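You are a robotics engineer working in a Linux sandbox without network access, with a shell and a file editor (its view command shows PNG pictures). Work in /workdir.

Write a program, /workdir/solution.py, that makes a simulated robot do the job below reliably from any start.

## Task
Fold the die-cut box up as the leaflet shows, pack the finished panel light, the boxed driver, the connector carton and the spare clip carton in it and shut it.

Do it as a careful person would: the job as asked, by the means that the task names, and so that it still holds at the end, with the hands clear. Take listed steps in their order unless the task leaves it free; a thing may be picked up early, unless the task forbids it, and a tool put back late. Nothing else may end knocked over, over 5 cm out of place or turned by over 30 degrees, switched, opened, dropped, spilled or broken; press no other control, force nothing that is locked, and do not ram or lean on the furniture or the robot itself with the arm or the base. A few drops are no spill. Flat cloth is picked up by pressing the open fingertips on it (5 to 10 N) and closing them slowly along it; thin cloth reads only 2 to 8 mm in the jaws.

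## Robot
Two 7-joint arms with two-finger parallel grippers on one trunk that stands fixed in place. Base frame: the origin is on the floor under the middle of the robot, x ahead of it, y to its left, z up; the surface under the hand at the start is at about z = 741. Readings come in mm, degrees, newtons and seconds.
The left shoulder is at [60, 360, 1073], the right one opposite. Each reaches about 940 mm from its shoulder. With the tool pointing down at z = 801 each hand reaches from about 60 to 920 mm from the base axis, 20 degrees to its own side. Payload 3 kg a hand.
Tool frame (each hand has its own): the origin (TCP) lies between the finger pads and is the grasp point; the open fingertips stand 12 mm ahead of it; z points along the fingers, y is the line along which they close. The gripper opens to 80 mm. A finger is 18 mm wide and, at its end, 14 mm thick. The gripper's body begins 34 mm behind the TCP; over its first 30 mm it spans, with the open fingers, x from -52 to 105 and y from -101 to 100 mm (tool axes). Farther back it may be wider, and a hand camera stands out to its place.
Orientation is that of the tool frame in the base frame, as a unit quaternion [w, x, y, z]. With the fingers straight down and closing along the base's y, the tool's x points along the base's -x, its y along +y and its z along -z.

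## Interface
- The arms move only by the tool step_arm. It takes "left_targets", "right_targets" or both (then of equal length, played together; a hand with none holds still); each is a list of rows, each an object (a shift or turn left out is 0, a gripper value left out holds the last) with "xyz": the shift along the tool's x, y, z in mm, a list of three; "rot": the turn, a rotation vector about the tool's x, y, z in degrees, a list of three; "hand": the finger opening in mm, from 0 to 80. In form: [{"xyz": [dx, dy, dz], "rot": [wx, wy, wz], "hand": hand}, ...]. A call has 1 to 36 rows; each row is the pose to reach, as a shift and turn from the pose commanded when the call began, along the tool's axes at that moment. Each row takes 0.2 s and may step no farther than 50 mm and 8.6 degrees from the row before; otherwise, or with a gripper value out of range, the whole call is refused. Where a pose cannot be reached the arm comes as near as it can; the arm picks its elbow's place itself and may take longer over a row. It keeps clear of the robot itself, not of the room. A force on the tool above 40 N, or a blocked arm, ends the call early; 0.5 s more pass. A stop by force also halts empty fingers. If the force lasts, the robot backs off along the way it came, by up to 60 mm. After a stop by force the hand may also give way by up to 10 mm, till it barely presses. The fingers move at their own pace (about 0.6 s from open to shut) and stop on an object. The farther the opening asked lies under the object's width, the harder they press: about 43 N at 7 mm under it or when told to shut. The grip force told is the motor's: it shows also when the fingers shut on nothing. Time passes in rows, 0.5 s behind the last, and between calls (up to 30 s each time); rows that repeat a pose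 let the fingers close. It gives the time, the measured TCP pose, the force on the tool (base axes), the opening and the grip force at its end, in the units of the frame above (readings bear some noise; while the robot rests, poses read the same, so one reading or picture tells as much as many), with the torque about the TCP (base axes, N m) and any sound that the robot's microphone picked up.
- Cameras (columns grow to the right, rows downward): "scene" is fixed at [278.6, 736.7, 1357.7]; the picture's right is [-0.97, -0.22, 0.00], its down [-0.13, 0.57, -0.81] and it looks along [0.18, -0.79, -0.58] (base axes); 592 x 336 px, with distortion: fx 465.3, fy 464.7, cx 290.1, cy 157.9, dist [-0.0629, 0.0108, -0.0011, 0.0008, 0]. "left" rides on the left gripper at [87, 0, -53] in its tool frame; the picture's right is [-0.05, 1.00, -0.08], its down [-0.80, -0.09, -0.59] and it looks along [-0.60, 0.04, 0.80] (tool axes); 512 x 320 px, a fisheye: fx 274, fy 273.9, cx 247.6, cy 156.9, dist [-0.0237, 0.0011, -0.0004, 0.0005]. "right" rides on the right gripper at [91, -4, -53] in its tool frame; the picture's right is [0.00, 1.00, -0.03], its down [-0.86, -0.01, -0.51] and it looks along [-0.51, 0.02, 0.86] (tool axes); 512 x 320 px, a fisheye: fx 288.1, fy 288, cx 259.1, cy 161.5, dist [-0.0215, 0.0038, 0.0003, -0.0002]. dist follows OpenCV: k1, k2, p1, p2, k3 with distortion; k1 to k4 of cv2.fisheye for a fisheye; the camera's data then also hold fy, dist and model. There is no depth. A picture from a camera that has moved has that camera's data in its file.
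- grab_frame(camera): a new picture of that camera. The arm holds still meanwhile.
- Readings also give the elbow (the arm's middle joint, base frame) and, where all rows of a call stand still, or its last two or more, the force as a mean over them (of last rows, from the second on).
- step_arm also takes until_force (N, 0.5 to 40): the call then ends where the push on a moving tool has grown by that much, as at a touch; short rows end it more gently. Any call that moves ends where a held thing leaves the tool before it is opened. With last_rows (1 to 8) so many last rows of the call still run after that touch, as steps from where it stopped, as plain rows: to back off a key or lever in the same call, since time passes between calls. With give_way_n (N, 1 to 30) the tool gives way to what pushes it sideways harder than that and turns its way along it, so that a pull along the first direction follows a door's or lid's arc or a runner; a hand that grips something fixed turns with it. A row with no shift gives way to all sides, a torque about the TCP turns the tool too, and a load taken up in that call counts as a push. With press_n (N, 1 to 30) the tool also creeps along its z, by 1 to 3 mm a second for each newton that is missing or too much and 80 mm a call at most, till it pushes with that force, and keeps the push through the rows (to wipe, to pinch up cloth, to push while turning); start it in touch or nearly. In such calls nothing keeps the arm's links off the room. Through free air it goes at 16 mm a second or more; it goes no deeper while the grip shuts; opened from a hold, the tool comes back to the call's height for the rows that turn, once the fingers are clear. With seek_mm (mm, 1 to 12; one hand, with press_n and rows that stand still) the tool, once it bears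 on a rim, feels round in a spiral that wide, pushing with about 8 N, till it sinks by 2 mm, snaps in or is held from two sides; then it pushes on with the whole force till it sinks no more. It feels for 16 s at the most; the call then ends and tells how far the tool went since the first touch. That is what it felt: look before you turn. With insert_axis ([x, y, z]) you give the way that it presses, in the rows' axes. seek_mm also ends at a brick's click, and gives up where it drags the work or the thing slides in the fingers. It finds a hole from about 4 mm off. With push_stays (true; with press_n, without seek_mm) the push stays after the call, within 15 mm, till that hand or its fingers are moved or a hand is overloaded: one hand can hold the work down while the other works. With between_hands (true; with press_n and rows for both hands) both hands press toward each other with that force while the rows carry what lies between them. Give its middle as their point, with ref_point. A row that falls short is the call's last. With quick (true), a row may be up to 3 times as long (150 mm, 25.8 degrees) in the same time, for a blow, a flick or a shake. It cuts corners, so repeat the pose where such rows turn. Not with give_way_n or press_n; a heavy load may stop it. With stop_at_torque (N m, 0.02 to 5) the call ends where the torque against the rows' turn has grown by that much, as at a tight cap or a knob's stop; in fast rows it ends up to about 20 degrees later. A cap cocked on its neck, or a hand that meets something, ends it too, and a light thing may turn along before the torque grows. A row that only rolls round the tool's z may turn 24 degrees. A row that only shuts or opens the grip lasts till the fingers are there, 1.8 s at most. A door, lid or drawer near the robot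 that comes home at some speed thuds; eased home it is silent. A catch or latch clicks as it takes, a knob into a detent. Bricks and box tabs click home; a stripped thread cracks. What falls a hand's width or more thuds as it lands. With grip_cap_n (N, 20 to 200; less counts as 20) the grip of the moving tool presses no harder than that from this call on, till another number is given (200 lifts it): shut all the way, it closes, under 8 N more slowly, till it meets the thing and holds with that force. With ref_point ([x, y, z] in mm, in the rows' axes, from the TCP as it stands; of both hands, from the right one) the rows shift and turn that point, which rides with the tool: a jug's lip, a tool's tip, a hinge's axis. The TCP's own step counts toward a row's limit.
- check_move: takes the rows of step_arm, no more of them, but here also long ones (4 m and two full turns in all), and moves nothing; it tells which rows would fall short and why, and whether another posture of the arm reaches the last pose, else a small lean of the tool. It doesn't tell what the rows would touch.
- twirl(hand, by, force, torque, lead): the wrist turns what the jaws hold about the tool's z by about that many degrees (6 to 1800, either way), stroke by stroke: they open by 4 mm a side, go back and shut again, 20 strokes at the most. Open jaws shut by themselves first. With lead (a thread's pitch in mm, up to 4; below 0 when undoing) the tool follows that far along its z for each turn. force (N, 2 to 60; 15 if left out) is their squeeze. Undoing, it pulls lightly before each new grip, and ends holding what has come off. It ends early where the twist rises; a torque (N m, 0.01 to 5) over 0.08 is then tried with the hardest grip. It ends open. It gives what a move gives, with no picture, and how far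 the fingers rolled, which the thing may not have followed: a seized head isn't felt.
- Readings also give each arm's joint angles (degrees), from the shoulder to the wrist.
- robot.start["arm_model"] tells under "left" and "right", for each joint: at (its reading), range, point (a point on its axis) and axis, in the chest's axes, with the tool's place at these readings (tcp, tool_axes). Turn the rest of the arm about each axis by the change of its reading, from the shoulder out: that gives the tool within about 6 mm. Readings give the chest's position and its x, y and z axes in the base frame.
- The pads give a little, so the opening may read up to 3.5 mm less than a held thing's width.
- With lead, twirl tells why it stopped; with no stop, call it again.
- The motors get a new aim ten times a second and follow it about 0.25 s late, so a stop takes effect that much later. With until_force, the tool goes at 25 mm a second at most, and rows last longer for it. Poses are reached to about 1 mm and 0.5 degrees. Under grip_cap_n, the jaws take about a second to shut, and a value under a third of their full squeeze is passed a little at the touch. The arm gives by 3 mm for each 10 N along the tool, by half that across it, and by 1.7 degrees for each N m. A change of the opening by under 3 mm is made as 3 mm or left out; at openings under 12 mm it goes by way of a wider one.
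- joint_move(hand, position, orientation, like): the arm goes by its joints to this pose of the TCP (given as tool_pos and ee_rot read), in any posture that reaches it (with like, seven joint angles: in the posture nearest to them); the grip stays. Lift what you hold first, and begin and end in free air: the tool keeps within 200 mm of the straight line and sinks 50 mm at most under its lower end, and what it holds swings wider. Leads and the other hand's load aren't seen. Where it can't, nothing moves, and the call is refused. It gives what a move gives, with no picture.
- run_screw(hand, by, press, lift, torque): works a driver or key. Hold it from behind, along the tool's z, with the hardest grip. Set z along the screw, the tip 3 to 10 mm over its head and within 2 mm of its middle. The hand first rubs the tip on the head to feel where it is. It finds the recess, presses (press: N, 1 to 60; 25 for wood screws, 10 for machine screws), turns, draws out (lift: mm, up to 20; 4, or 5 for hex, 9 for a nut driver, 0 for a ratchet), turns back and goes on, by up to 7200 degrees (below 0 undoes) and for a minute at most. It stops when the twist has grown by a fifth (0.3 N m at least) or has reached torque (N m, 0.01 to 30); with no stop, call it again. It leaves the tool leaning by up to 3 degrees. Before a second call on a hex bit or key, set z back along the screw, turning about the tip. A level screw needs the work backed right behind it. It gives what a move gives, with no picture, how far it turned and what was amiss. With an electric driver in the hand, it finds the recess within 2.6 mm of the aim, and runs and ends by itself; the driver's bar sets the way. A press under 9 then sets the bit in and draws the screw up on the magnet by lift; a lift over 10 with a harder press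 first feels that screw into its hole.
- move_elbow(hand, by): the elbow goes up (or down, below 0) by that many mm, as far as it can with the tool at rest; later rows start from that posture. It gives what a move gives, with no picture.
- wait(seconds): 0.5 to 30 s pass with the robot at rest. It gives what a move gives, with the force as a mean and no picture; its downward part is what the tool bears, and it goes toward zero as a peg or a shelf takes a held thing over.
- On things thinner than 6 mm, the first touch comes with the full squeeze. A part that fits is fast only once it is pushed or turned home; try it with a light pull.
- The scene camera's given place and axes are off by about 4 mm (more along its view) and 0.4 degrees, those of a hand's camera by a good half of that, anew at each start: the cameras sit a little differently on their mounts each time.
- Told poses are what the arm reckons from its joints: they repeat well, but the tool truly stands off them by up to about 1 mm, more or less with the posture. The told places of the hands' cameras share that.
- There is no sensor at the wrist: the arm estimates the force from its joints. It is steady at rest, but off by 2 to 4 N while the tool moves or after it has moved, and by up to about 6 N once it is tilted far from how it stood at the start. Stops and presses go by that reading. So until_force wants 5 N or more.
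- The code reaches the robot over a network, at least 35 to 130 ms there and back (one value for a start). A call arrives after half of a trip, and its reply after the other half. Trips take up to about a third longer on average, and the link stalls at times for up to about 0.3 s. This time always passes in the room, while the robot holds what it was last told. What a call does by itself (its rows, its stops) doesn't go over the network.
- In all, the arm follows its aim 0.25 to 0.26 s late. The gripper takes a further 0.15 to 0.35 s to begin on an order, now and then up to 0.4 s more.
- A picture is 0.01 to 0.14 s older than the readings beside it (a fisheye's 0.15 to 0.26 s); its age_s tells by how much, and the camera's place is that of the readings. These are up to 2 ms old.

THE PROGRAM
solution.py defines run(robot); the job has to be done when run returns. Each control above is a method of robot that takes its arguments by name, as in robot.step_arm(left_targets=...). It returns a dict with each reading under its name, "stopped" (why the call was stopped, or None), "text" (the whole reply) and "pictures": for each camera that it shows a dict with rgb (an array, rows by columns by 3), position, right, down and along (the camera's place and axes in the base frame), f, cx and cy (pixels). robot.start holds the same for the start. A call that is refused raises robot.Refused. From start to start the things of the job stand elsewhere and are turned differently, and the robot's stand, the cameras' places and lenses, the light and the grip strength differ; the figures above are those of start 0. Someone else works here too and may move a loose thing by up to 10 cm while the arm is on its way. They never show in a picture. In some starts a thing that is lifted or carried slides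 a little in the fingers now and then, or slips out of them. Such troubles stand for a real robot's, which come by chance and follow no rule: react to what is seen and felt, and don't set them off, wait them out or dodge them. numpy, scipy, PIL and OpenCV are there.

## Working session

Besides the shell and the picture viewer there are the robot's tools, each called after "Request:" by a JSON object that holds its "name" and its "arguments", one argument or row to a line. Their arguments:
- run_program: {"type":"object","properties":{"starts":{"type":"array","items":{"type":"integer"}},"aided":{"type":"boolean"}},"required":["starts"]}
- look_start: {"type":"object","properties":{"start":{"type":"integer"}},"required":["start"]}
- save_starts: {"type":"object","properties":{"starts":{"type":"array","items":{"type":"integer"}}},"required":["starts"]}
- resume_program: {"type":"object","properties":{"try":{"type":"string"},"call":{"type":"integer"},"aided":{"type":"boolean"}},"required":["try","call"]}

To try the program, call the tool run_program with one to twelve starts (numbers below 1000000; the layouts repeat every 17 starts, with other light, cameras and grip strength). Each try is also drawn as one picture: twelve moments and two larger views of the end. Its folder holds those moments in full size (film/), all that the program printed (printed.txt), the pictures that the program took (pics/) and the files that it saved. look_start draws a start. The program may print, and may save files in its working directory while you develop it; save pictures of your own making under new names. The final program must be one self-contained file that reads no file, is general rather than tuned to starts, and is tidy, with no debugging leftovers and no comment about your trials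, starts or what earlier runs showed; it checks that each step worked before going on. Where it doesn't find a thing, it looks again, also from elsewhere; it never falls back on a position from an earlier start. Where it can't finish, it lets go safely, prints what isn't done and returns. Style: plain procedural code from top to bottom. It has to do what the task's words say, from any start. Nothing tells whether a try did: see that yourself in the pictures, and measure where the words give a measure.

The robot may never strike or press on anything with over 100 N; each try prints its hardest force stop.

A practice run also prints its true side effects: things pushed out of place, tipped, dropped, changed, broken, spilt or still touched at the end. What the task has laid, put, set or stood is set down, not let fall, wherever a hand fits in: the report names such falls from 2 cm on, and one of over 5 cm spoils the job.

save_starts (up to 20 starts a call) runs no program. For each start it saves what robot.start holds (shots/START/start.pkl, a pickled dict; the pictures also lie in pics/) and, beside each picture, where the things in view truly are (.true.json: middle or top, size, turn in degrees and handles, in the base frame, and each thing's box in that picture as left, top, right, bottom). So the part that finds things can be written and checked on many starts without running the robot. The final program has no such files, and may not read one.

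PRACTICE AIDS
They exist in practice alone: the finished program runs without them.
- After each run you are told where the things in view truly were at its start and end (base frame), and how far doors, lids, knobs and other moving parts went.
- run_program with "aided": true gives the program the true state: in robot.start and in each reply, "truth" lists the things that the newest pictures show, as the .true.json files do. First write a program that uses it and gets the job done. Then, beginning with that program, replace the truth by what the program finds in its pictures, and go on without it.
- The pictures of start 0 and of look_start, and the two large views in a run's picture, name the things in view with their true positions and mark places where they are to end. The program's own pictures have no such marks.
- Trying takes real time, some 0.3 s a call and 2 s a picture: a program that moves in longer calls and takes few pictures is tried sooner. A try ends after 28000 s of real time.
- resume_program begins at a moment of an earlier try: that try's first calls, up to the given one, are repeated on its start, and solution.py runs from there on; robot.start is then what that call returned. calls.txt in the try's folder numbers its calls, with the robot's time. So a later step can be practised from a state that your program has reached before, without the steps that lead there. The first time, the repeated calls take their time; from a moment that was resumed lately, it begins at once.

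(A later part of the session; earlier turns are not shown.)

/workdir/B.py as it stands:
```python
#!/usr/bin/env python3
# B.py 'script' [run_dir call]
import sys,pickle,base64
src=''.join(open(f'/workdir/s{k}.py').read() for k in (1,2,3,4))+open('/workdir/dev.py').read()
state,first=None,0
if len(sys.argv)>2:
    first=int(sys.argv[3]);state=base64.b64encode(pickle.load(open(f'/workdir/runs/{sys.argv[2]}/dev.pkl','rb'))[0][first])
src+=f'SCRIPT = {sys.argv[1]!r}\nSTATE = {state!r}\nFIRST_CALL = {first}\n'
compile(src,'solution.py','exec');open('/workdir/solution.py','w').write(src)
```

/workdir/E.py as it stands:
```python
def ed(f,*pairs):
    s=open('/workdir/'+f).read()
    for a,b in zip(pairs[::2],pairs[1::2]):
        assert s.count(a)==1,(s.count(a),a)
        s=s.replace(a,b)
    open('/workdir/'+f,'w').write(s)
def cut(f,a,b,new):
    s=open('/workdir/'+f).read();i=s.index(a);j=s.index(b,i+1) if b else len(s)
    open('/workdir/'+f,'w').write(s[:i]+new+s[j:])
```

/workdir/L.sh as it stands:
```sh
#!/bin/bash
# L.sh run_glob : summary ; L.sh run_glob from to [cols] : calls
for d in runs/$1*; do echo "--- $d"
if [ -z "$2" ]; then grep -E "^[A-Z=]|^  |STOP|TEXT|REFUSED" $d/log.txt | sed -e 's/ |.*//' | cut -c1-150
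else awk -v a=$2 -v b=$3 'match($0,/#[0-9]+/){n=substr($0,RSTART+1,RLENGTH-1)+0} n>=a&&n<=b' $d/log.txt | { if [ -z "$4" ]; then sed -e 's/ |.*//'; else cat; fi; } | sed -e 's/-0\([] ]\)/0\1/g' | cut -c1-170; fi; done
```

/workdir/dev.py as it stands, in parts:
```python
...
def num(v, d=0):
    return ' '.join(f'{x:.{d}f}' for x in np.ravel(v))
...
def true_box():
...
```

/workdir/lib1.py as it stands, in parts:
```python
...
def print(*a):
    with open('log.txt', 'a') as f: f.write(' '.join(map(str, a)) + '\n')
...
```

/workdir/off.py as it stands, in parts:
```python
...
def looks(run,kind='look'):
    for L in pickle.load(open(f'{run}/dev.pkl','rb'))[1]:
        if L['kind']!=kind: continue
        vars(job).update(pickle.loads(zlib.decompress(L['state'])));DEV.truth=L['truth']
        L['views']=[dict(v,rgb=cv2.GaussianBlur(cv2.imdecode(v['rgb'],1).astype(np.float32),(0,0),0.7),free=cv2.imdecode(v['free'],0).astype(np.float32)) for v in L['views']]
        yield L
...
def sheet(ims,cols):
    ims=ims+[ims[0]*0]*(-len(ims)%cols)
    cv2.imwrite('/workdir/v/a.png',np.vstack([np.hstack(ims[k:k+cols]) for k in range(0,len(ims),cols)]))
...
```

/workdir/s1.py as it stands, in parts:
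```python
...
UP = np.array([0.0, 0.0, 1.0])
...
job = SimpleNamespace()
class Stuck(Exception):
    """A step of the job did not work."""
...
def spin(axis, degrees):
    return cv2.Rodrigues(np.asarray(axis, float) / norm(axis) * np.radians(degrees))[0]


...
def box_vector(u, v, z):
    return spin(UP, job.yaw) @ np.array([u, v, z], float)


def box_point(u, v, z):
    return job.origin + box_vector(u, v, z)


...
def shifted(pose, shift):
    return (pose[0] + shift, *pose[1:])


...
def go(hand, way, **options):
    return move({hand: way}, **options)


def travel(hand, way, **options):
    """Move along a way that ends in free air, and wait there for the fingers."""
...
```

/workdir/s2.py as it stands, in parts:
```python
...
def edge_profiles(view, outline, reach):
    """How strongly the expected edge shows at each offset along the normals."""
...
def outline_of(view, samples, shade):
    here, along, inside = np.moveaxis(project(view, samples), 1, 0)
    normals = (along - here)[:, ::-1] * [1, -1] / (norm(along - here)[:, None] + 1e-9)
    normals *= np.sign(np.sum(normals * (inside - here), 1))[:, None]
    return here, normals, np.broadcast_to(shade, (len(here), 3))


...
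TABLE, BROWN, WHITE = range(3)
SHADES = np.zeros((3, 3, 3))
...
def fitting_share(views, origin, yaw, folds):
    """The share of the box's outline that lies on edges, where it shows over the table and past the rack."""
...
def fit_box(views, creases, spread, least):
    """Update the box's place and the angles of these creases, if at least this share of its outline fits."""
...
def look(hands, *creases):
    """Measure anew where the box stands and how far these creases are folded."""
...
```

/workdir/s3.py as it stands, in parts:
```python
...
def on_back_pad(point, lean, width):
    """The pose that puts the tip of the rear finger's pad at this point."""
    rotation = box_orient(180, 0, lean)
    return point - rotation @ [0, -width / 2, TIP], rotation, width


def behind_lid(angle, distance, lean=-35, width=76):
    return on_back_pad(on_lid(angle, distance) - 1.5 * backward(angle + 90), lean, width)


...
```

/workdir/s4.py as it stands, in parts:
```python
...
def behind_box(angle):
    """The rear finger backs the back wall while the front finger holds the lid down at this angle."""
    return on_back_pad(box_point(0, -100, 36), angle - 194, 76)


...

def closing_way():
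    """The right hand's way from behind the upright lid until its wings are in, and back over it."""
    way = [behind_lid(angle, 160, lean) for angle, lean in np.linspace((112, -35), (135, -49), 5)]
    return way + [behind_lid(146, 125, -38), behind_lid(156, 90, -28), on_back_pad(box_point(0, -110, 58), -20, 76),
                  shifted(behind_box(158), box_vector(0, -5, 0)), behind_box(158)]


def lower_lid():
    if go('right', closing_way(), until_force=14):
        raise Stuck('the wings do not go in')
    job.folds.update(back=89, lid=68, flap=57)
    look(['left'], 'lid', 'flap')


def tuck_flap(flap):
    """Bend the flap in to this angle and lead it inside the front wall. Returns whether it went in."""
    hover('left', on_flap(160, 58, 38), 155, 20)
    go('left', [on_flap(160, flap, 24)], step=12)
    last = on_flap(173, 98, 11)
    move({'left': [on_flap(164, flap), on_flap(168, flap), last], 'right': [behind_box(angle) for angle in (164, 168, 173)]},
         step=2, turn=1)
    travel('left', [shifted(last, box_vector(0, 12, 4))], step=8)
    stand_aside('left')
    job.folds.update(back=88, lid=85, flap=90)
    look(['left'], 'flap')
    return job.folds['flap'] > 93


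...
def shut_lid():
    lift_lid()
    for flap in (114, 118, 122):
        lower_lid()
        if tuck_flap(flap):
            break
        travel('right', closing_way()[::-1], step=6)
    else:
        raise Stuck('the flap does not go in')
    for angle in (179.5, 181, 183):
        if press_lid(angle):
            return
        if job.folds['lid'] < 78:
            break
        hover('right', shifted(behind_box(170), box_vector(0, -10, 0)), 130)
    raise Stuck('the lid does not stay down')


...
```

Request:
{"name": "resume_program", "arguments": {
  "try": "077_start8",
  "call": 628,
  "aided": true
}}

```text
start 8: the program ran to its end; ended at 1305 s after 33 calls; force stops 0; side effects: pz box lid is still touched; picture: runs/091_start8/film.png
truly, at the start (base frame, mm): die-cut box middle [607.0, 23.0, 746.0], turned 169.0 degrees; finished panel light middle [624.0, 336.0, 833.0], turned 0.0 degrees; die-cut box inside top [606.0, 21.0, 747.0], turned 169.0 degrees; boxed driver middle [572.0, -496.0, 755.0], turned -91.0 degrees; connector carton middle [840.0, -404.0, 754.0], turned 8.0 degrees; spare clip carton middle [561.0, -387.0, 754.0], turned 99.0 degrees; die-cut box right front ear middle [486.0, 171.0, 746.0], turned to 0.0 degrees (shut 90.0, open 0.0); spring clip middle [551.0, 330.0, 833.0], turned to -0.0 degrees (shut 0.0, open 140.0); die-cut box right side middle [463.0, 50.0, 746.0], turned to 0.0 degrees (shut 90.0, open 0.0); die-cut box front wall middle [630.0, 145.0, 746.0], turned to -0.0 degrees (shut 90.0, open 0.0); die-cut box wall top middle [635.0, 175.0, 746.0], turned to -0.0 degrees (shut 90.0, open 0.0); die-cut box inner wall middle [641.0, 203.0, 746.0], turned to -0.0 degrees (shut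 90.0, open 0.0); spring clip middle [696.0, 330.0, 833.0], turned to -0.0 degrees (shut 0.0, open 140.0); die-cut box right back ear middle [440.0, -71.0, 746.0], turned to 0.0 degrees (shut 90.0, open 0.0); die-cut box back wall middle [584.0, -99.0, 746.0], turned to -0.0 degrees (shut 90.0, open 0.0); die-cut box lid flap middle [540.0, -329.0, 746.0], turned to 0.0 degrees (shut 90.0, open 0.0)
truly, at the end (base frame, mm): die-cut box middle [558.0, 65.0, 746.0], turned -178.0 degrees; finished panel light middle [583.0, 56.0, 765.0], turned -177.0 degrees; die-cut box inside top [558.0, 63.0, 747.0], turned -178.0 degrees; boxed driver middle [473.0, 8.0, 758.0], turned -87.0 degrees; connector carton middle [471.0, 114.0, 757.0], turned 2.0 degrees; spare clip carton middle [472.0, 70.0, 757.0], turned 2.0 degrees; die-cut box lid flap middle [558.0, 66.0, 952.0], turned to 56.9 degrees (shut 90.0, open 0.0); die-cut box lid middle [560.0, -5.0, 873.0], turned to 56.3 degrees (shut 90.0, open 0.0); die-cut box left lid wing middle [675.0, 18.0, 865.0], turned to 88.3 degrees (shut 90.0, open 0.0); die-cut box right lid wing middle [444.0, 11.0, 865.0], turned to 88.0 degrees (shut 90.0, open 0.0); die-cut box back wall middle [561.0, -44.0, 770.0], turned to 65.7 degrees (shut 90.0, open 0.0); die-cut box wall top middle [555.0, 159.0, 799.0], turned to 83.6 degrees (shut 90.0, open 0.0); die-cut box left back ear middle [651.0, -27.0, 773.0], turned to 90.0 degrees (shut 90.0, open 0.0); die-cut box right back ear middle [471.0, -31.0, 772.0], turned to 92.3 degrees (shut 90.0, open 0.0); die-cut box inner wall middle [555.0, 155.0, 774.0], turned to 95.6 degrees (shut 90.0, open 0.0); die-cut box left side middle [678.0, 69.0, 773.0], turned to 89.0 degrees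 (shut 90.0, open 0.0)
truly, parts that move: die-cut box right front ear turns from 90 (shut) to 0 (open) degrees: 0 at the start, 0 to 0 on the way, 0 at the end; spring clip turns from 0 (shut) to 140 (open) degrees: -0 at the start, -0 to -0 on the way, -0 at the end; die-cut box right side turns from 90 (shut) to 0 (open) degrees: 0 at the start, 0 to 90.2 on the way, 90.2 at the end; die-cut box front wall turns from 90 (shut) to 0 (open) degrees: -0 at the start, -0 to 89.5 on the way, 89.5 at the end; die-cut box wall top turns from 90 (shut) to 0 (open) degrees: -0 at the start, -0 to 83.6 on the way, 83.6 at the end; die-cut box inner wall turns from 90 (shut) to 0 (open) degrees: -0 at the start, -0 to 95.6 on the way, 95.6 at the end; spring clip turns from 0 (shut) to 140 (open) degrees: -0 at the start, -0 to -0 on the way, -0 at the end; die-cut box right back ear turns from 90 (shut) to 0 (open) degrees: 0 at the start, 0 to 92.3 on the way, 92.3 at the end
```

```bash
cd /workdir && ./L.sh 091 647 760 | cut -c1-170
```

```text
--- runs/091_start8
 #647 stand_asi l [30.4 229.5 234.9] e[0 0 0] F[2 2 0] w80.0/0.1 o[2 0 2] 
== #647 lower_lid t=1272 real=74
 #648 lower_lid r [-0.7 -76.7 68.6] e[-1 0 0] F[3 0 2] w76.0/0.2 o[1 2 -1] 
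LOOK #650 l 0.95 [560 3 744 1.3] err[2.0 -0.4 0.5 0.2] led=84 inn=96 bac=90 lid=66(67) fla=nan(66) fs=89 fw=88 fbe=90 ns=90 nw=88 nbe=91 
 #651 <module> r [-1.1 -68.5 61.9] e[-1 1 1] F[3 1 2] w76.0/0.5 o[1 2 -1] 
LOOK #653 l 0.98 [560 4 744 1.3] err[0.8 -0.1 0.5 0.3] led=84 inn=96 bac=90 lid=82 fla=57(88) fs=89 fw=88 fbe=90 ns=90 nw=88 nbe=91 
 #654 <module> r [-0.9 29.8 189.1] e[-1 1 1] F[3 1 2] w76.0/0.5 o[2 1 -1] 
 #655 <module> r [-0.7 -15.3 235.7] e[-1 0 0] F[3 2 1] w76.0/0.1 o[2 1 0] 
PEEK re tray[-0.9 1.6 -0.0] [63.0, 55.0, 56.9]
== #657 lower_lid t=1301 real=128
 #658 lower_lid r [0.5 26.9 196.1] e[1 103 128] F[3 1 2] w76.0/0.2 o[1 1 0] touch
FAIL Stuck('the wings do not go in') lower_lid:1514
LOOK #661 end [560 4 744 1.3] err[0.5 -61.1 0.5 -0.6] led=84 inn=96 bac=66 lid=56 fla=57 fs=89 fw=88 fbe=90 ns=90 nw=88 nbe=92 
  end finished  [25 52 20] yaw -178 tilt 180
  end boxed dri [-86 6 14] yaw -88 tilt 0
  end connector [-86 112 12] yaw 1 tilt 0
  end spare cli [-86 68 12] yaw 1 tilt 0
```

View /workdir/runs/091_start8/film.png

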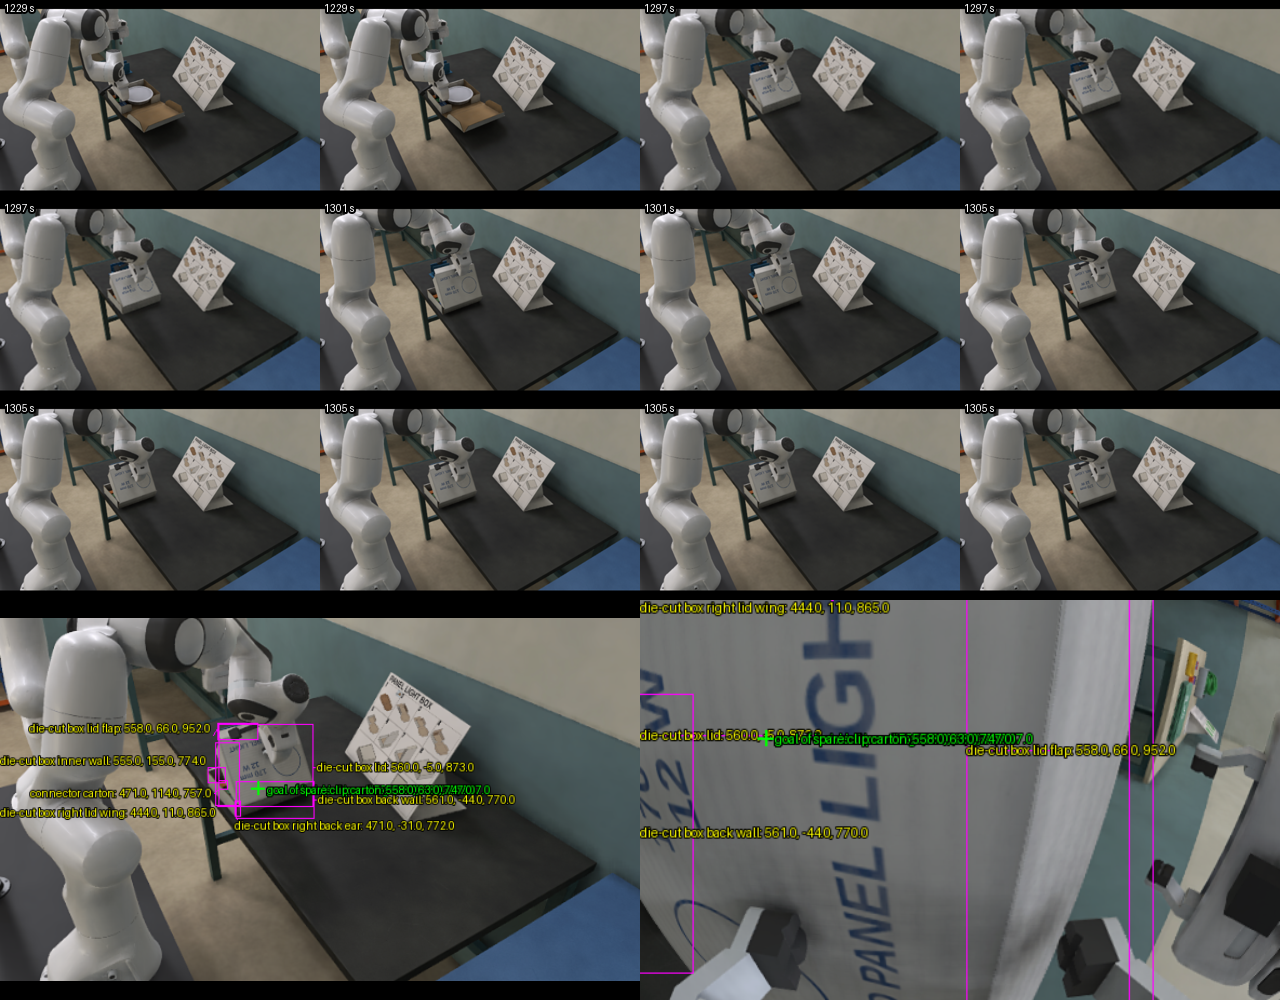

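```bash
cd /workdir && grep -h "tuck_flap l" runs/086*/log.txt | sed -e 's/ |.*//' | awk 'NR%3==1' | cut -c1-100; ./B.py "lift_lid(); lower_lid(); go('right',[behind_box(173)],step=2,turn=1); lidpeek('a'); travel('right', [behind_box(158)], step=3, turn=2); lidpeek('b'); travel('right', [shifted(behind_box(152), box_vector(0,-6,0))], step=3, turn=2); lidpeek('c');  travel('right', [behind_box(158)], step=3, turn=2); lidpeek('d'); log('TUCK',tuck_flap(118)); log('PRESS',press_lid(179.5))" 077_start8 628
```

```text
 #700 tuck_flap l [0.4 89.4 103.5] e[0 1 0] F[1 5 1] w0.0/27.9 o[0 -1 1] 
 #646 tuck_flap l [-0.4 89.2 103.6] e[-0 1 0] F[0 5 1] w0.0/29.0 o[-1 -3 -1] 
 #653 tuck_flap l [-0.6 88.8 102.8] e[-1 1 -1] F[-0 3 1] w0.0/25.0 o[3 0 -0] 
 #650 tuck_flap l [-0.2 90.1 102.9] e[-0 2 -1] F[1 4 -0] w0.0/29.8 o[2 -3 -0] 
 #635 tuck_flap l [0.2 88.6 103.2] e[0 0 -0] F[0 5 -1] w0.0/28.4 o[0 0 0] 
 #689 tuck_flap l [-0.4 89.6 103.4] e[-0 1 -0] F[3 4 2] w0.0/28.4 o[1 -1 -1] 
```

Request:
{"name": "resume_program", "arguments": {
  "try": "077_start8",
  "call": 628,
  "aided": true
}}

```text
start 8: the program ran to its end; ended at 1320 s after 56 calls; force stops 0; side effects: none; picture: runs/092_start8/film.png
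truly, at the start (base frame, mm): die-cut box middle [607.0, 23.0, 746.0], turned 169.0 degrees; finished panel light middle [624.0, 336.0, 833.0], turned 0.0 degrees; die-cut box inside top [606.0, 21.0, 747.0], turned 169.0 degrees; boxed driver middle [572.0, -496.0, 755.0], turned -91.0 degrees; connector carton middle [840.0, -404.0, 754.0], turned 8.0 degrees; spare clip carton middle [561.0, -387.0, 754.0], turned 99.0 degrees; die-cut box right front ear middle [486.0, 171.0, 746.0], turned to 0.0 degrees (shut 90.0, open 0.0); spring clip middle [551.0, 330.0, 833.0], turned to -0.0 degrees (shut 0.0, open 140.0); die-cut box right side middle [463.0, 50.0, 746.0], turned to 0.0 degrees (shut 90.0, open 0.0); die-cut box front wall middle [630.0, 145.0, 746.0], turned to -0.0 degrees (shut 90.0, open 0.0); die-cut box wall top middle [635.0, 175.0, 746.0], turned to -0.0 degrees (shut 90.0, open 0.0); die-cut box inner wall middle [641.0, 203.0, 746.0], turned to -0.0 degrees (shut 90.0, open 0.0); spring clip middle [696.0, 330.0, 833.0], turned to -0.0 degrees (shut 0.0, open 140.0); die-cut box right back ear middle [440.0, -71.0, 746.0], turned to 0.0 degrees (shut 90.0, open 0.0); die-cut box back wall middle [584.0, -99.0, 746.0], turned to -0.0 degrees (shut 90.0, open 0.0); die-cut box lid flap middle [540.0, -329.0, 746.0], turned to 0.0 degrees (shut 90.0, open 0.0)
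truly, at the end (base frame, mm): die-cut box wall top middle [555.0, 102.0, 799.0], turned to 83.6 degrees (shut 90.0, open 0.0); die-cut box back wall middle [559.0, -91.0, 773.0], turned to 87.6 degrees (shut 90.0, open 0.0); die-cut box front wall middle [555.0, 105.0, 773.0], turned to 89.5 degrees (shut 90.0, open 0.0); die-cut box inner wall middle [555.0, 98.0, 774.0], turned to 95.6 degrees (shut 90.0, open 0.0); die-cut box lid flap middle [555.0, 94.0, 775.0], turned to 87.0 degrees (shut 90.0, open 0.0); die-cut box lid middle [557.0, 1.0, 798.0], turned to 92.8 degrees (shut 90.0, open 0.0); die-cut box left side middle [677.0, 10.0, 773.0], turned to 89.3 degrees (shut 90.0, open 0.0); die-cut box right lid wing middle [441.0, 2.0, 777.0], turned to 88.1 degrees (shut 90.0, open 0.0); die-cut box right side middle [438.0, 5.0, 773.0], turned to 90.2 degrees (shut 90.0, open 0.0); box leaflet middle [958.0, -111.0, 877.0], turned -101.0 degrees
truly, parts that move: die-cut box right front ear turns from 90 (shut) to 0 (open) degrees: 0 at the start, 0 to 0 on the way, 0 at the end; spring clip turns from 0 (shut) to 140 (open) degrees: -0 at the start, -0 to -0 on the way, -0 at the end; die-cut box right side turns from 90 (shut) to 0 (open) degrees: 0 at the start, 0 to 90.2 on the way, 90.2 at the end; die-cut box front wall turns from 90 (shut) to 0 (open) degrees: -0 at the start, -0 to 89.5 on the way, 89.5 at the end; die-cut box wall top turns from 90 (shut) to 0 (open) degrees: -0 at the start, -0 to 83.6 on the way, 83.6 at the end; die-cut box inner wall turns from 90 (shut) to 0 (open) degrees: -0 at the start, -0 to 95.6 on the way, 95.6 at the end; spring clip turns from 0 (shut) to 140 (open) degrees: -0 at the start, -0 to -0 on the way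, -0 at the end; die-cut box right back ear turns from 90 (shut) to 0 (open) degrees: 0 at the start, 0 to 91.5 on the way, 89.5 at the end
```

```bash
cd /workdir && ./L.sh 092 647 760 | cut -c1-170
```

```text
--- runs/092_start8
 #647 stand_asi l [30.4 230.1 236.4] e[0 0 1] F[2 2 0] w80.0/0.1 o[1 1 2] 
== #647 lower_lid t=1272 real=79
 #648 lower_lid r [-0.1 -77.1 70.0] e[0 -1 2] F[3 0 2] w76.0/0.1 o[2 2 0] 
LOOK #650 l 0.94 [559 7 744 1.2] err[1.6 -0.0 0.5 0.2] led=84 inn=96 bac=90 lid=63(64) fla=57(67) fs=89 fw=88 fbe=90 ns=90 nw=88 nbe=92 
 #651 <module> r [-0.0 -68.9 63.7] e[0 0 3] F[2 2 2] w76.0/0.4 o[2 1 0] 
PEEK a tray[-1.6 1.0 -0.2] [90.5, 80.9, 56.9]
 #654 <module> r [-0.3 -76.6 70.3] e[0 0 2] F[3 2 3] w76.0/0.1 o[2 1 -1] 
PEEK b tray[-1.6 1.0 -0.2] [87.1, 69.1, 56.9]
 #657 <module> r [-0.3 -85.8 70.4] e[0 0 0] F[2 1 4] w76.0/1.2 o[2 1 0] 
PEEK c tray[-1.6 1.0 -0.2] [84.1, 65.7, 56.9]
 #660 <module> r [0.0 -76.5 68.5] e[0 0 0] F[1 0 2] w76.0/0.0 o[2 1 -1] 
PEEK d tray[-1.6 1.0 -0.2] [90.0, 66.8, 56.9]
== #662 tuck_flap 118 t=1294 real=125
 #663 hover l [-0.0 118.9 154.3] e[0 0 -1] F[0 2 0] w0.0/24.6 o[1 1 2] 
 #664 hover l [0.1 119.0 105.7] e[0 0 0] F[0 2 1] w0.0/23.3 o[2 1 0] 
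 #665 tuck_flap l [0.5 86.6 103.5] e[1 0 0] F[1 6 1] w0.0/24.0 o[2 -2 1] 
 #666 tuck_flap l [0.2 98.9 75.7] e[0 -1 0] F[0 1 1] w0.0/24.5 o[2 -3 4] 
 #666 tuck_flap r [0.2 -68.8 62.0] e[0 0 1] F[2 -3 4] w76.0/0.7 o[0 1 1] 
 #667 tuck_flap l [0.5 111.1 79.6] e[1 0 0] F[1 1 0] w0.0/24.3 o[3 -2 4] 
 #668 stand_asi l [-0.4 135.5 124.8] e[-1 0 0] F[1 0 -1] w0.0/24.5 o[3 -1 3] 
 #669 stand_asi l [1.1 154.8 205.0] e[1 0 0] F[2 2 -1] w0.0/23.9 o[2 -1 3] 
 #670 stand_asi l [30.3 229.4 235.8] e[0 -1 1] F[0 1 -1] w80.0/0.0 o[1 -2 4] 
LOOK #672 l 0.99 [557 7 744 1.2] err[-0.1 0.2 0.5 0.2] led=84 inn=96 bac=87 lid=87 fla=91(98) fs=89 fw=88 fbe=89 ns=90 nw=88 nbe=90 
TUCK True
 #673 press_lid r [-0.2 -66.4 57.6] e[0 0 0] F[1 1 4] w76.0/0.4 o[0 1 -1] 
 #674 press_lid r [0.5 -89.4 71.6] e[0 0 0] F[0 1 0] w76.0/0.0 o[0 2 -1] 
 #675 stand_asi r [0.3 -134.6 125.2] e[0 0 0] F[3 1 0] w76.0/0.0 o[1 2 0] 
 #676 stand_asi r [-0.3 -155.4 204.3] e[-1 0 -1] F[4 0 1] w76.0/0.0 o[1 2 0] 
 #677 stand_asi r [31.0 -230.0 235.3] e[1 0 0] F[0 0 1] w80.0/0.0 o[1 2 0] 
LOOK #681 lr 0.97 [557 8 744 1.0] err[0.2 0.1 0.5 -0.2] fro=90 led=84 inn=96 bac=88 lid=93(92) fla=87 fs=89 fw=88 fbe=90 ns=90 nw=88 nbe=90 
PRESS True
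DONE
LOOK #684 end [557 8 744 1.0] err[0.2 0.1 0.5 -0.2] fro=90 led=84 inn=96 bac=88 lid=93 fla=87 fs=89 fw=88 fbe=90 ns=90 nw=88 nbe=90 
  end finished  [26 -11 20] yaw -180 tilt 180
  end boxed dri [-86 -54 14] yaw -90 tilt 0
  end connector [-85 56 12] yaw 0 tilt 0
  end spare cli [-86 12 12] yaw 0 tilt 0
```

```bash
cd /workdir && cat > /tmp/e.py <<'EOF'
from E import *
cut('s4.py','def closing_way():','    job.folds.update(back=89','''def lower_lid():
    """Bring the lid down until its wings are in, and slide the hand back over it."""
    way = [behind_lid(angle, 160, lean) for angle, lean in np.linspace((112, -35), (135, -49), 5)]
    way += [behind_lid(146, 125, -38), behind_lid(156, 90, -28), on_back_pad(box_point(0, -110, 58), -20, 76),
            shifted(behind_box(158), box_vector(0, -5, 0)), behind_box(158)]
    if go('right', way, until_force=14):
        raise Stuck('the wings do not go in')
''')
ed('s4.py','''    for flap in (114, 118, 122):
        lower_lid()
''','''    lower_lid()
    for flap in (114, 118, 122):
''',"travel('right', closing_way()[::-1], step=6)",
"travel('right', [behind_box(158), shifted(behind_box(152), box_vector(0, -6, 0)), behind_box(158)], step=3, turn=2)")
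EOF
PYTHONPATH=. python3 /tmp/e.py; grep -h -A1 "lower_lid r" runs/08[26]*/log.txt | grep LOOK | cut -c1-140;  grep -h -B1 "press_lid r" runs/08[26]*/log.txt | grep LOOK | cut -c1-140
```

```text
LOOK #719 l 0.96 [481 9 750 1.4] err[1.8 -1.1 -0.5 -0.0] bac=90 lid=64(67) fla=57(44) fs=89 fw=89 fbe=90 ns=90 nw=89 nbe=90 
LOOK #628 l 0.95 [467 4 739 -0.7] err[2.4 -0.7 0.2 0.0] led=80 inn=99 bac=90 lid=65(67) fla=nan(50) fs=89 fw=89 fbe=90 ns=90 nw=90 nbe=90 
LOOK #637 l 0.94 [615 10 733 1.1] err[0.9 -0.7 -0.7 -0.0] bac=90 lid=63(65) fla=57(54) fs=89 fw=89 fbe=92 ns=90 nw=90 nbe=90 
LOOK #661 l 0.99 [550 -2 732 0.4] err[1.7 -0.1 0.4 -0.1] led=80 inn=99 bac=90 lid=63(71) fla=nan(11) fs=89 fw=89 fbe=90 ns=90 nw=90 nbe=90 
LOOK #667 l 0.96 [576 8 745 1.1] err[1.2 -0.7 -0.4 0.0] bac=90 lid=64(67) fla=57(40) fs=89 fw=88 fbe=92 ns=90 nw=90 nbe=90 
LOOK #665 l 0.95 [527 5 734 0.7] err[2.1 -0.6 0.3 0.3] inn=98 bac=90 lid=66(68) fla=nan(53) fs=89 fw=87 fbe=90 ns=90 nw=89 nbe=90 
LOOK #663 l 0.98 [504 5 742 1.0] err[2.7 0.6 -0.3 0.1] led=80 bac=90 lid=64(67) fla=nan(44) fs=89 fw=89 fbe=90 ns=90 nw=89 nbe=90 
LOOK #646 l 0.96 [506 4 747 1.0] err[2.0 0.0 0.4 0.1] led=80 bac=90 lid=66(68) fla=nan(59) fs=89 fw=88 fbe=90 ns=90 nw=90 nbe=90 
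LOOK #632 l 0.99 [589 -49 731 -0.1] err[0.7 -0.5 0.1 -0.1] led=80 bac=90 lid=64(67) fla=nan(46) fs=89 fw=88 fbe=91 ns=90 nw=89 nbe=90 
LOOK #696 l 0.96 [572 -71 744 0.1] err[1.3 0.1 0.5 -0.3] inn=100 bac=90 lid=65(67) fla=nan(53) fs=89 fw=87 fbe=90 ns=90 nw=89 nbe=90 
LOOK #642 l 0.95 [584 7 734 1.7] err[0.7 1.1 -0.3 0.7] led=80 inn=99 bac=90 lid=66(68) fla=nan(58) fs=89 fw=89 fbe=90 ns=90 nw=88 nbe=90 
LOOK #649 l 0.92 [515 10 732 1.7] err[2.6 -0.3 0.5 0.3] bac=90 lid=62(64) fla=57(54) fs=89 fw=88 fbe=91 ns=90 nw=89 nbe=90 
LOOK #646 l 0.94 [613 13 744 0.3] err[2.1 0.1 0.1 0.1] bac=90 lid=62(63) fla=57(64) fs=89 fw=88 fbe=92 ns=90 nw=90 nbe=90 
LOOK #630 l 0.95 [457 5 750 0.9] err[-0.9 -0.5 -0.1 0.3] inn=99 bac=90 lid=64(72) fla=nan(12) fs=89 fw=89 fbe=95 ns=90 nw=90 nbe=90 
LOOK #685 l 0.98 [545 -1 750 1.6] err[0.4 0.1 0.1 0.4] inn=98 bac=90 lid=63(72) fla=57(5) fs=89 fw=89 fbe=90 ns=90 nw=88 nbe=90 
LOOK #731 l 0.77 [482 9 750 1.6] err[2.3 -1.0 -0.5 0.1] bac=87 lid=87(64) fla=91(85) fs=89 fw=89 fbe=89 ns=90 nw=89 nbe=90 
LOOK #641 l 0.83 [467 5 739 -0.6] err[2.1 -0.5 0.2 0.1] inn=99 bac=87 lid=86(52) fla=91(88) fs=89 fw=89 fbe=89 ns=90 nw=90 nbe=90 
LOOK #648 l 0.96 [615 10 733 0.9] err[0.6 -0.7 -0.7 -0.1] bac=87 lid=86(48) fla=91(88) fs=89 fw=89 fbe=89 ns=90 nw=90 nbe=89 
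LOOK #672 l 0.79 [552 -1 732 0.4] err[2.0 -0.0 0.4 -0.3] inn=99 bac=87 lid=86(63) fla=91(89) fs=89 fw=88 fbe=89 ns=90 nw=89 nbe=90 
LOOK #678 l 0.83 [577 8 745 1.2] err[1.0 -0.3 -0.4 0.1] bac=87 lid=86(63) fla=91(92) fs=89 fw=88 fbe=89 ns=90 nw=90 nbe=90 
LOOK #676 l 0.93 [528 6 734 0.8] err[1.9 -0.4 0.3 0.2] bac=87 lid=86(56) fla=91(88) fs=89 fw=88 fbe=89 ns=90 nw=89 nbe=90 
LOOK #674 l 0.84 [506 6 742 1.1] err[2.6 0.3 -0.3 0.1] bac=87 lid=86(63) fla=91(92) fs=89 fw=89 fbe=89 ns=90 nw=89 nbe=90 
LOOK #659 l 0.93 [506 5 747 1.2] err[1.9 -0.1 0.4 0.3] bac=87 lid=86(60) fla=91(88) fs=89 fw=88 fbe=89 ns=90 nw=90 nbe=89 
LOOK #645 l 0.94 [590 -48 731 -0.3] err[1.0 -0.0 0.1 -0.3] bac=87 lid=87(48) fla=91(88) fs=89 fw=88 fbe=89 ns=90 nw=89 nbe=90 
LOOK #707 l 0.76 [573 -69 744 0.1] err[1.5 0.3 0.5 -0.0] bac=87 lid=86(102) fla=91(84) fs=89 fw=88 fbe=89 ns=90 nw=89 nbe=90 
LOOK #653 l 0.93 [584 9 734 1.9] err[0.5 1.0 -0.3 0.5] inn=99 bac=87 lid=86(56) fla=91(88) fs=89 fw=89 fbe=89 ns=90 nw=88 nbe=90 
LOOK #660 l 0.93 [517 11 732 2.2] err[2.7 0.2 0.5 0.1] inn=99 bac=87 lid=86(63) fla=91(92) fs=89 fw=88 fbe=89 ns=90 nw=89 nbe=89 
LOOK #657 l 0.86 [615 12 744 0.7] err[2.2 -0.2 0.1 -0.1] bac=87 lid=87(71) fla=91(92) fs=89 fw=88 fbe=89 ns=90 nw=90 nbe=89 
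LOOK #642 l 0.78 [460 5 750 0.8] err[2.1 -0.6 -0.1 0.1] bac=87 lid=87(63) fla=91(91) fs=89 fw=89 fbe=89 ns=90 nw=89 nbe=90 
LOOK #696 l 0.85 [547 0 750 1.6] err[1.8 -0.2 0.1 0.4] inn=98 bac=87 lid=87(71) fla=91(92) fs=89 fw=89 fbe=89 ns=90 nw=88 nbe=89 
```

```bash
cd /workdir && cat > /tmp/t.py <<'EOF'
from off import *
ims=[]
for r in sorted(glob.glob('runs/08[26]*')+glob.glob('runs/09[012]*')):
    for L in looks(r):
        if 'flap' in L['args'] and job.folds['lid']==85:
            fit_box(L['views'],(),8,0); v=L['views'][0]
            u=np.arange(-90,91,4.)
            S=np.array([[box_point(x,99,55.5),box_point(x+1,99,55.5),box_point(x,99,56.5)] for x in u])
            o=outline_of(v,S,SHADES[WHITE,TABLE])
            off,st,shown=edge_profiles(v,o,14)
            m=np.median(st[shown],0)
            print(r[5:],L['n'],shown.sum(),num(100*m[::2]))
            c=o[0].mean(0).astype(int)
            im=v['rgb'][max(0,c[1]-40):max(0,c[1]-40)+80,c[0]-150:c[0]+150].astype(np.uint8)[...,::-1]
            ims.append(im)
sheet(ims,4)
EOF
PYTHONPATH=. python3 /tmp/t.py
```

```text
Traceback (most recent call last):
  File "/tmp/t.py", line 1, in <module>
    from off import *
  File "/workdir/off.py", line 2, in <module>
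    exec(''.join(open(f'/workdir/s{k}.py').read() for k in (1,2,3,4)))
    ~~~~^^^^^^^^^^^^^^^^^^^^^^^^^^^^^^^^^^^^^^^^^^^^^^^^^^^^^^^^^^^^^^
  File "<string>", line 10, in <module>
ModuleNotFoundError: No module named 'cv2'
```

View /workdir/v/a.png

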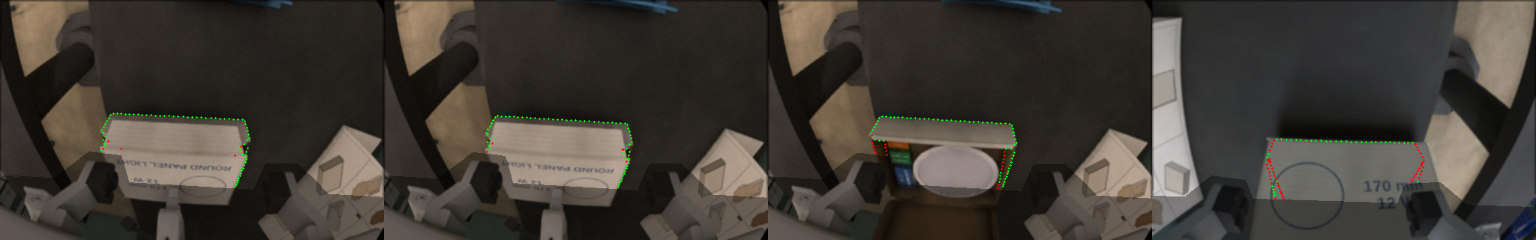

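```bash
cd /workdir && python3 - < /tmp/t.py
```

```text
082_start17 731 46 3 3 1 0 2 3 2 -0 1 2 -1 -5 -4 4 10 7 3 0 -4 -11 -21 -15 -1 5 4 2 4 8 8 5
082_start19 641 46 2 2 1 1 2 2 2 1 1 0 -1 -3 -2 2 5 5 3 0 -4 -9 -14 -13 -6 1 4 5 4 5 6 6
082_start20 648 46 3 2 1 1 2 3 1 -0 0 1 -2 -4 -3 4 10 10 5 1 -4 -11 -21 -19 -7 3 5 4 4 6 7 7
082_start22 672 46 4 3 1 1 2 3 2 -0 1 1 -1 -5 -4 2 9 7 3 -0 -4 -10 -17 -14 -2 4 5 5 6 6 6 7
082_start26 678 46 1 2 3 2 1 2 4 2 0 1 0 -4 -5 4 14 12 4 -1 -9 -22 -25 -9 4 7 5 4 6 7 8 5
082_start27 676 46 1 2 3 2 1 2 2 1 0 1 1 -3 -4 3 8 8 2 -1 -7 -15 -18 -8 1 5 5 5 6 6 6 5
082_start28 674 46 2 3 1 1 2 3 2 1 1 2 -1 -4 -3 4 10 9 3 0 -3 -9 -18 -18 -7 3 5 5 4 6 7 7
082_start29 659 46 2 2 2 2 2 2 2 1 1 1 -1 -3 -2 2 7 7 4 0 -4 -10 -17 -17 -8 1 5 5 5 5 7 7
082_start33 645 46 2 3 1 0 2 3 2 1 1 2 -0 -4 -4 2 9 9 5 2 -3 -9 -17 -18 -8 2 4 3 3 7 9 7
086_start38 707 46 2 2 1 1 2 3 2 1 1 2 -0 -3 -3 2 8 8 5 1 -3 -10 -16 -15 -6 3 5 5 4 5 6 6
086_start40 653 46 2 2 1 1 2 3 2 1 1 1 -1 -4 -4 3 9 8 4 -0 -4 -11 -18 -15 -4 5 6 5 4 5 7 7
086_start41 660 46 1 3 2 1 2 3 3 1 0 1 -0 -4 -4 3 10 8 4 0 -4 -12 -23 -18 -2 6 6 4 5 6 8 7
086_start48 657 46 2 3 1 0 1 3 2 1 1 2 0 -3 -4 2 6 7 4 0 -4 -11 -19 -16 -2 5 5 4 4 7 8 5
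086_start53 642 46 2 3 2 1 2 3 2 1 0 1 -1 -4 -5 1 5 5 2 -0 -5 -12 -19 -12 -0 5 4 3 5 8 8 6
086_start56 696 46 1 2 3 2 1 3 4 2 0 1 0 -4 -5 4 13 10 3 -1 -6 -18 -24 -9 4 6 3 5 8 9 7 2
090_start8 653 46 1 0 -1 -1 -1 0 1 1 0 -1 -2 -1 0 1 1 -0 -1 -2 -0 1 2 1 -1 -2 -1 0 1 1 0 -2
090_start8 664 46 0 0 0 -0 -0 0 0 0 0 -0 -1 -0 -0 0 -0 -0 -0 -0 0 -0 -0 -0 -0 -1 -2 -2 -2 -2 -2 -1
091_start8 653 46 1 1 0 -1 -1 -1 0 1 1 -1 -2 -1 0 1 1 0 -1 -1 -1 0 2 1 0 -1 -1 -1 1 1 1 -0
092_start8 672 46 1 3 2 1 2 3 2 1 0 1 -0 -4 -3 3 9 6 3 -1 -7 -16 -19 -9 3 5 4 3 6 8 8 5
```

View /workdir/v/a.png

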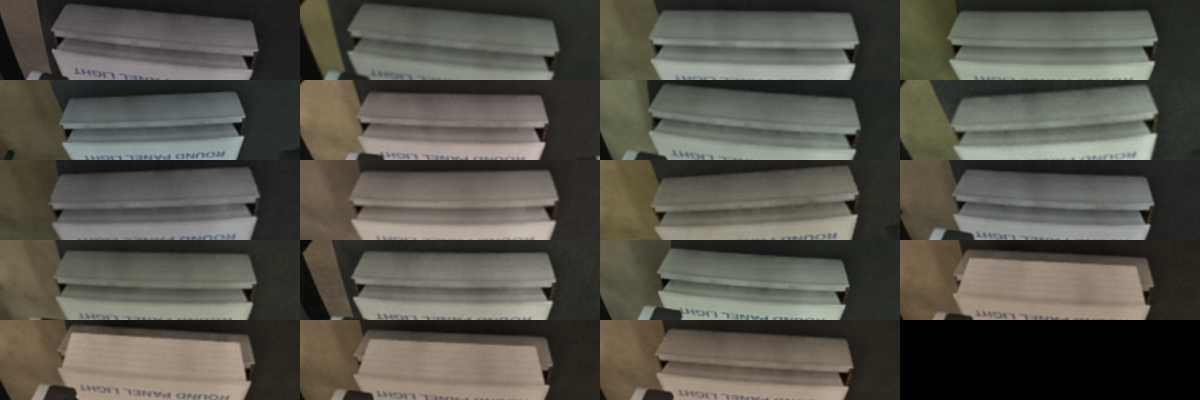

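```bash
cd /workdir && python3 - <<'EOF'
from E import *
ed('s4.py','''def tuck_flap(flap):''','''def seam_shows(view):
    """Whether the dark seam behind the front wall's top shows. A flap that lies outside hides it."""
    edge = np.array([[box_point(u, 89, 56), box_point(u + 1, 89, 56), box_point(u, 90, 56)] for u in range(-90, 91, 4)])
    strength = edge_profiles(view, outline_of(view, edge, SHADES[WHITE, TABLE]), 4)[1]
    return np.median(strength, 0).max() > 0.07


def tuck_flap(flap):''','''    job.folds.update(back=88, lid=85, flap=90)
    look(['left'], 'flap')
    return job.folds['flap'] > 93''','''    job.folds.update(back=88, lid=85, flap=100)
    return seam_shows(look(['left'])[0])''')
from off import *
for r in sorted(glob.glob('runs/08[26]*')+glob.glob('runs/09[012]*')):
    for L in looks(r):
        if 'flap' in L['args'] and job.folds['lid']==85:
            job.folds['flap']=100
            ok=fit_box(L['views'],(),24,0.6); t=true_box()
            print(r[5:],ok,num((job.origin-t[0])@spin(UP,job.yaw),1),round(fitting_share(L['views'],job.origin,job.yaw,job.folds),2),seam_shows(L['views'][0]))
EOF
grep -h -B1 "^DONE" runs/08[26]*/log.txt | grep LOOK | sed -e 's/.* lr //' -e 's/\[[^]]*\]//' -e 's/fro.*bac/bac/' | cut -c1-70
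```

```text
082_start17 True 0.2 -0.9 -0.5 0.93 True
082_start19 True 1.1 -0.4 0.2 0.94 True
082_start20 True -0.6 -0.5 -0.7 0.99 True
082_start22 True 0.9 0.1 0.4 0.94 True
082_start26 True 0.2 -0.2 -0.4 0.99 True
082_start27 True 1.1 -0.4 0.3 0.98 True
082_start28 True 1.3 0.4 -0.3 0.97 True
082_start29 True 0.4 0.2 0.4 0.97 True
082_start33 True -0.8 0.2 0.1 0.97 True
086_start38 True 0.2 0.5 0.5 0.91 True
086_start40 True -0.7 1.1 -0.3 0.98 True
086_start41 True 1.8 0.4 0.5 0.98 True
086_start48 True 0.3 -0.0 0.1 0.98 True
086_start53 True 0.3 -0.6 -0.1 0.97 True
086_start56 True 0.0 -0.1 0.1 0.97 True
090_start8 True 0.9 0.0 0.5 0.88 False
090_start8 True 3.6 -7.0 0.5 0.82 False
091_start8 True 0.7 -0.1 0.5 0.93 False
092_start8 True 0.0 0.2 0.5 1.0 True
0.98  err[0.8 -1.2 -0.5 -0.2] bac=88 lid=93(92) fla=87 ffe=90 fbe=90 n
0.95  err[0.1 -0.3 0.2 -0.2] bac=88 lid=92(91) fla=88 ffe=90 fbe=89 nf
0.97  err[-0.8 -0.5 -0.7 -0.2] bac=88 lid=92(92) fla=87 fw=89 ffe=90 f
0.97  err[0.0 0.3 0.4 -0.2] bac=88 lid=92(92) fla=87 ffe=90 fbe=90 nfe
0.96  err[0.6 0.1 -0.4 -0.1] bac=88 lid=92(92) fla=87 ffe=90 fbe=90 nf
0.98  err[0.3 -0.2 0.3 -0.0] bac=88 lid=92(91) fla=88 ffe=90 fbe=90 nf
0.97  err[1.1 0.5 -0.3 -0.2] bac=88 lid=93(92) fla=87 ffe=90 fbe=90 nf
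0.97  err[-0.2 0.1 0.4 0.1] bac=88 lid=92(92) fla=87 fw=88 ffe=90 fbe=
0.96  err[-0.2 0.3 0.1 -0.2] bac=88 lid=93(93) fla=86 ffe=90 fbe=90 nf
0.94  err[0.4 0.6 0.5 0.1] bac=88 lid=92(92) fla=88 fw=88 ffe=90 fbe=9
0.96  err[-0.8 0.7 -0.3 0.4] bac=88 lid=93(92) fla=87 fs=89 fw=89 ffe=
0.98  err[0.8 -0.1 0.5 0.1] bac=88 lid=92(91) fla=88 fw=88 ffe=90 fbe=
0.94  err[0.6 0.0 0.1 0.0] bac=88 lid=93(92) fla=87 fw=88 ffe=90 fbe=9
0.96  err[-0.3 -0.1 -0.1 0.0] bac=88 lid=93(92) fla=87 ffe=90 fbe=90 n
0.96  err[0.4 -0.2 0.1 0.2] bac=88 lid=93(92) fla=87 ffe=90 fbe=90 nfe
```

```bash
cd /workdir
./B.py "rest()"
```

```text
(no output)
```

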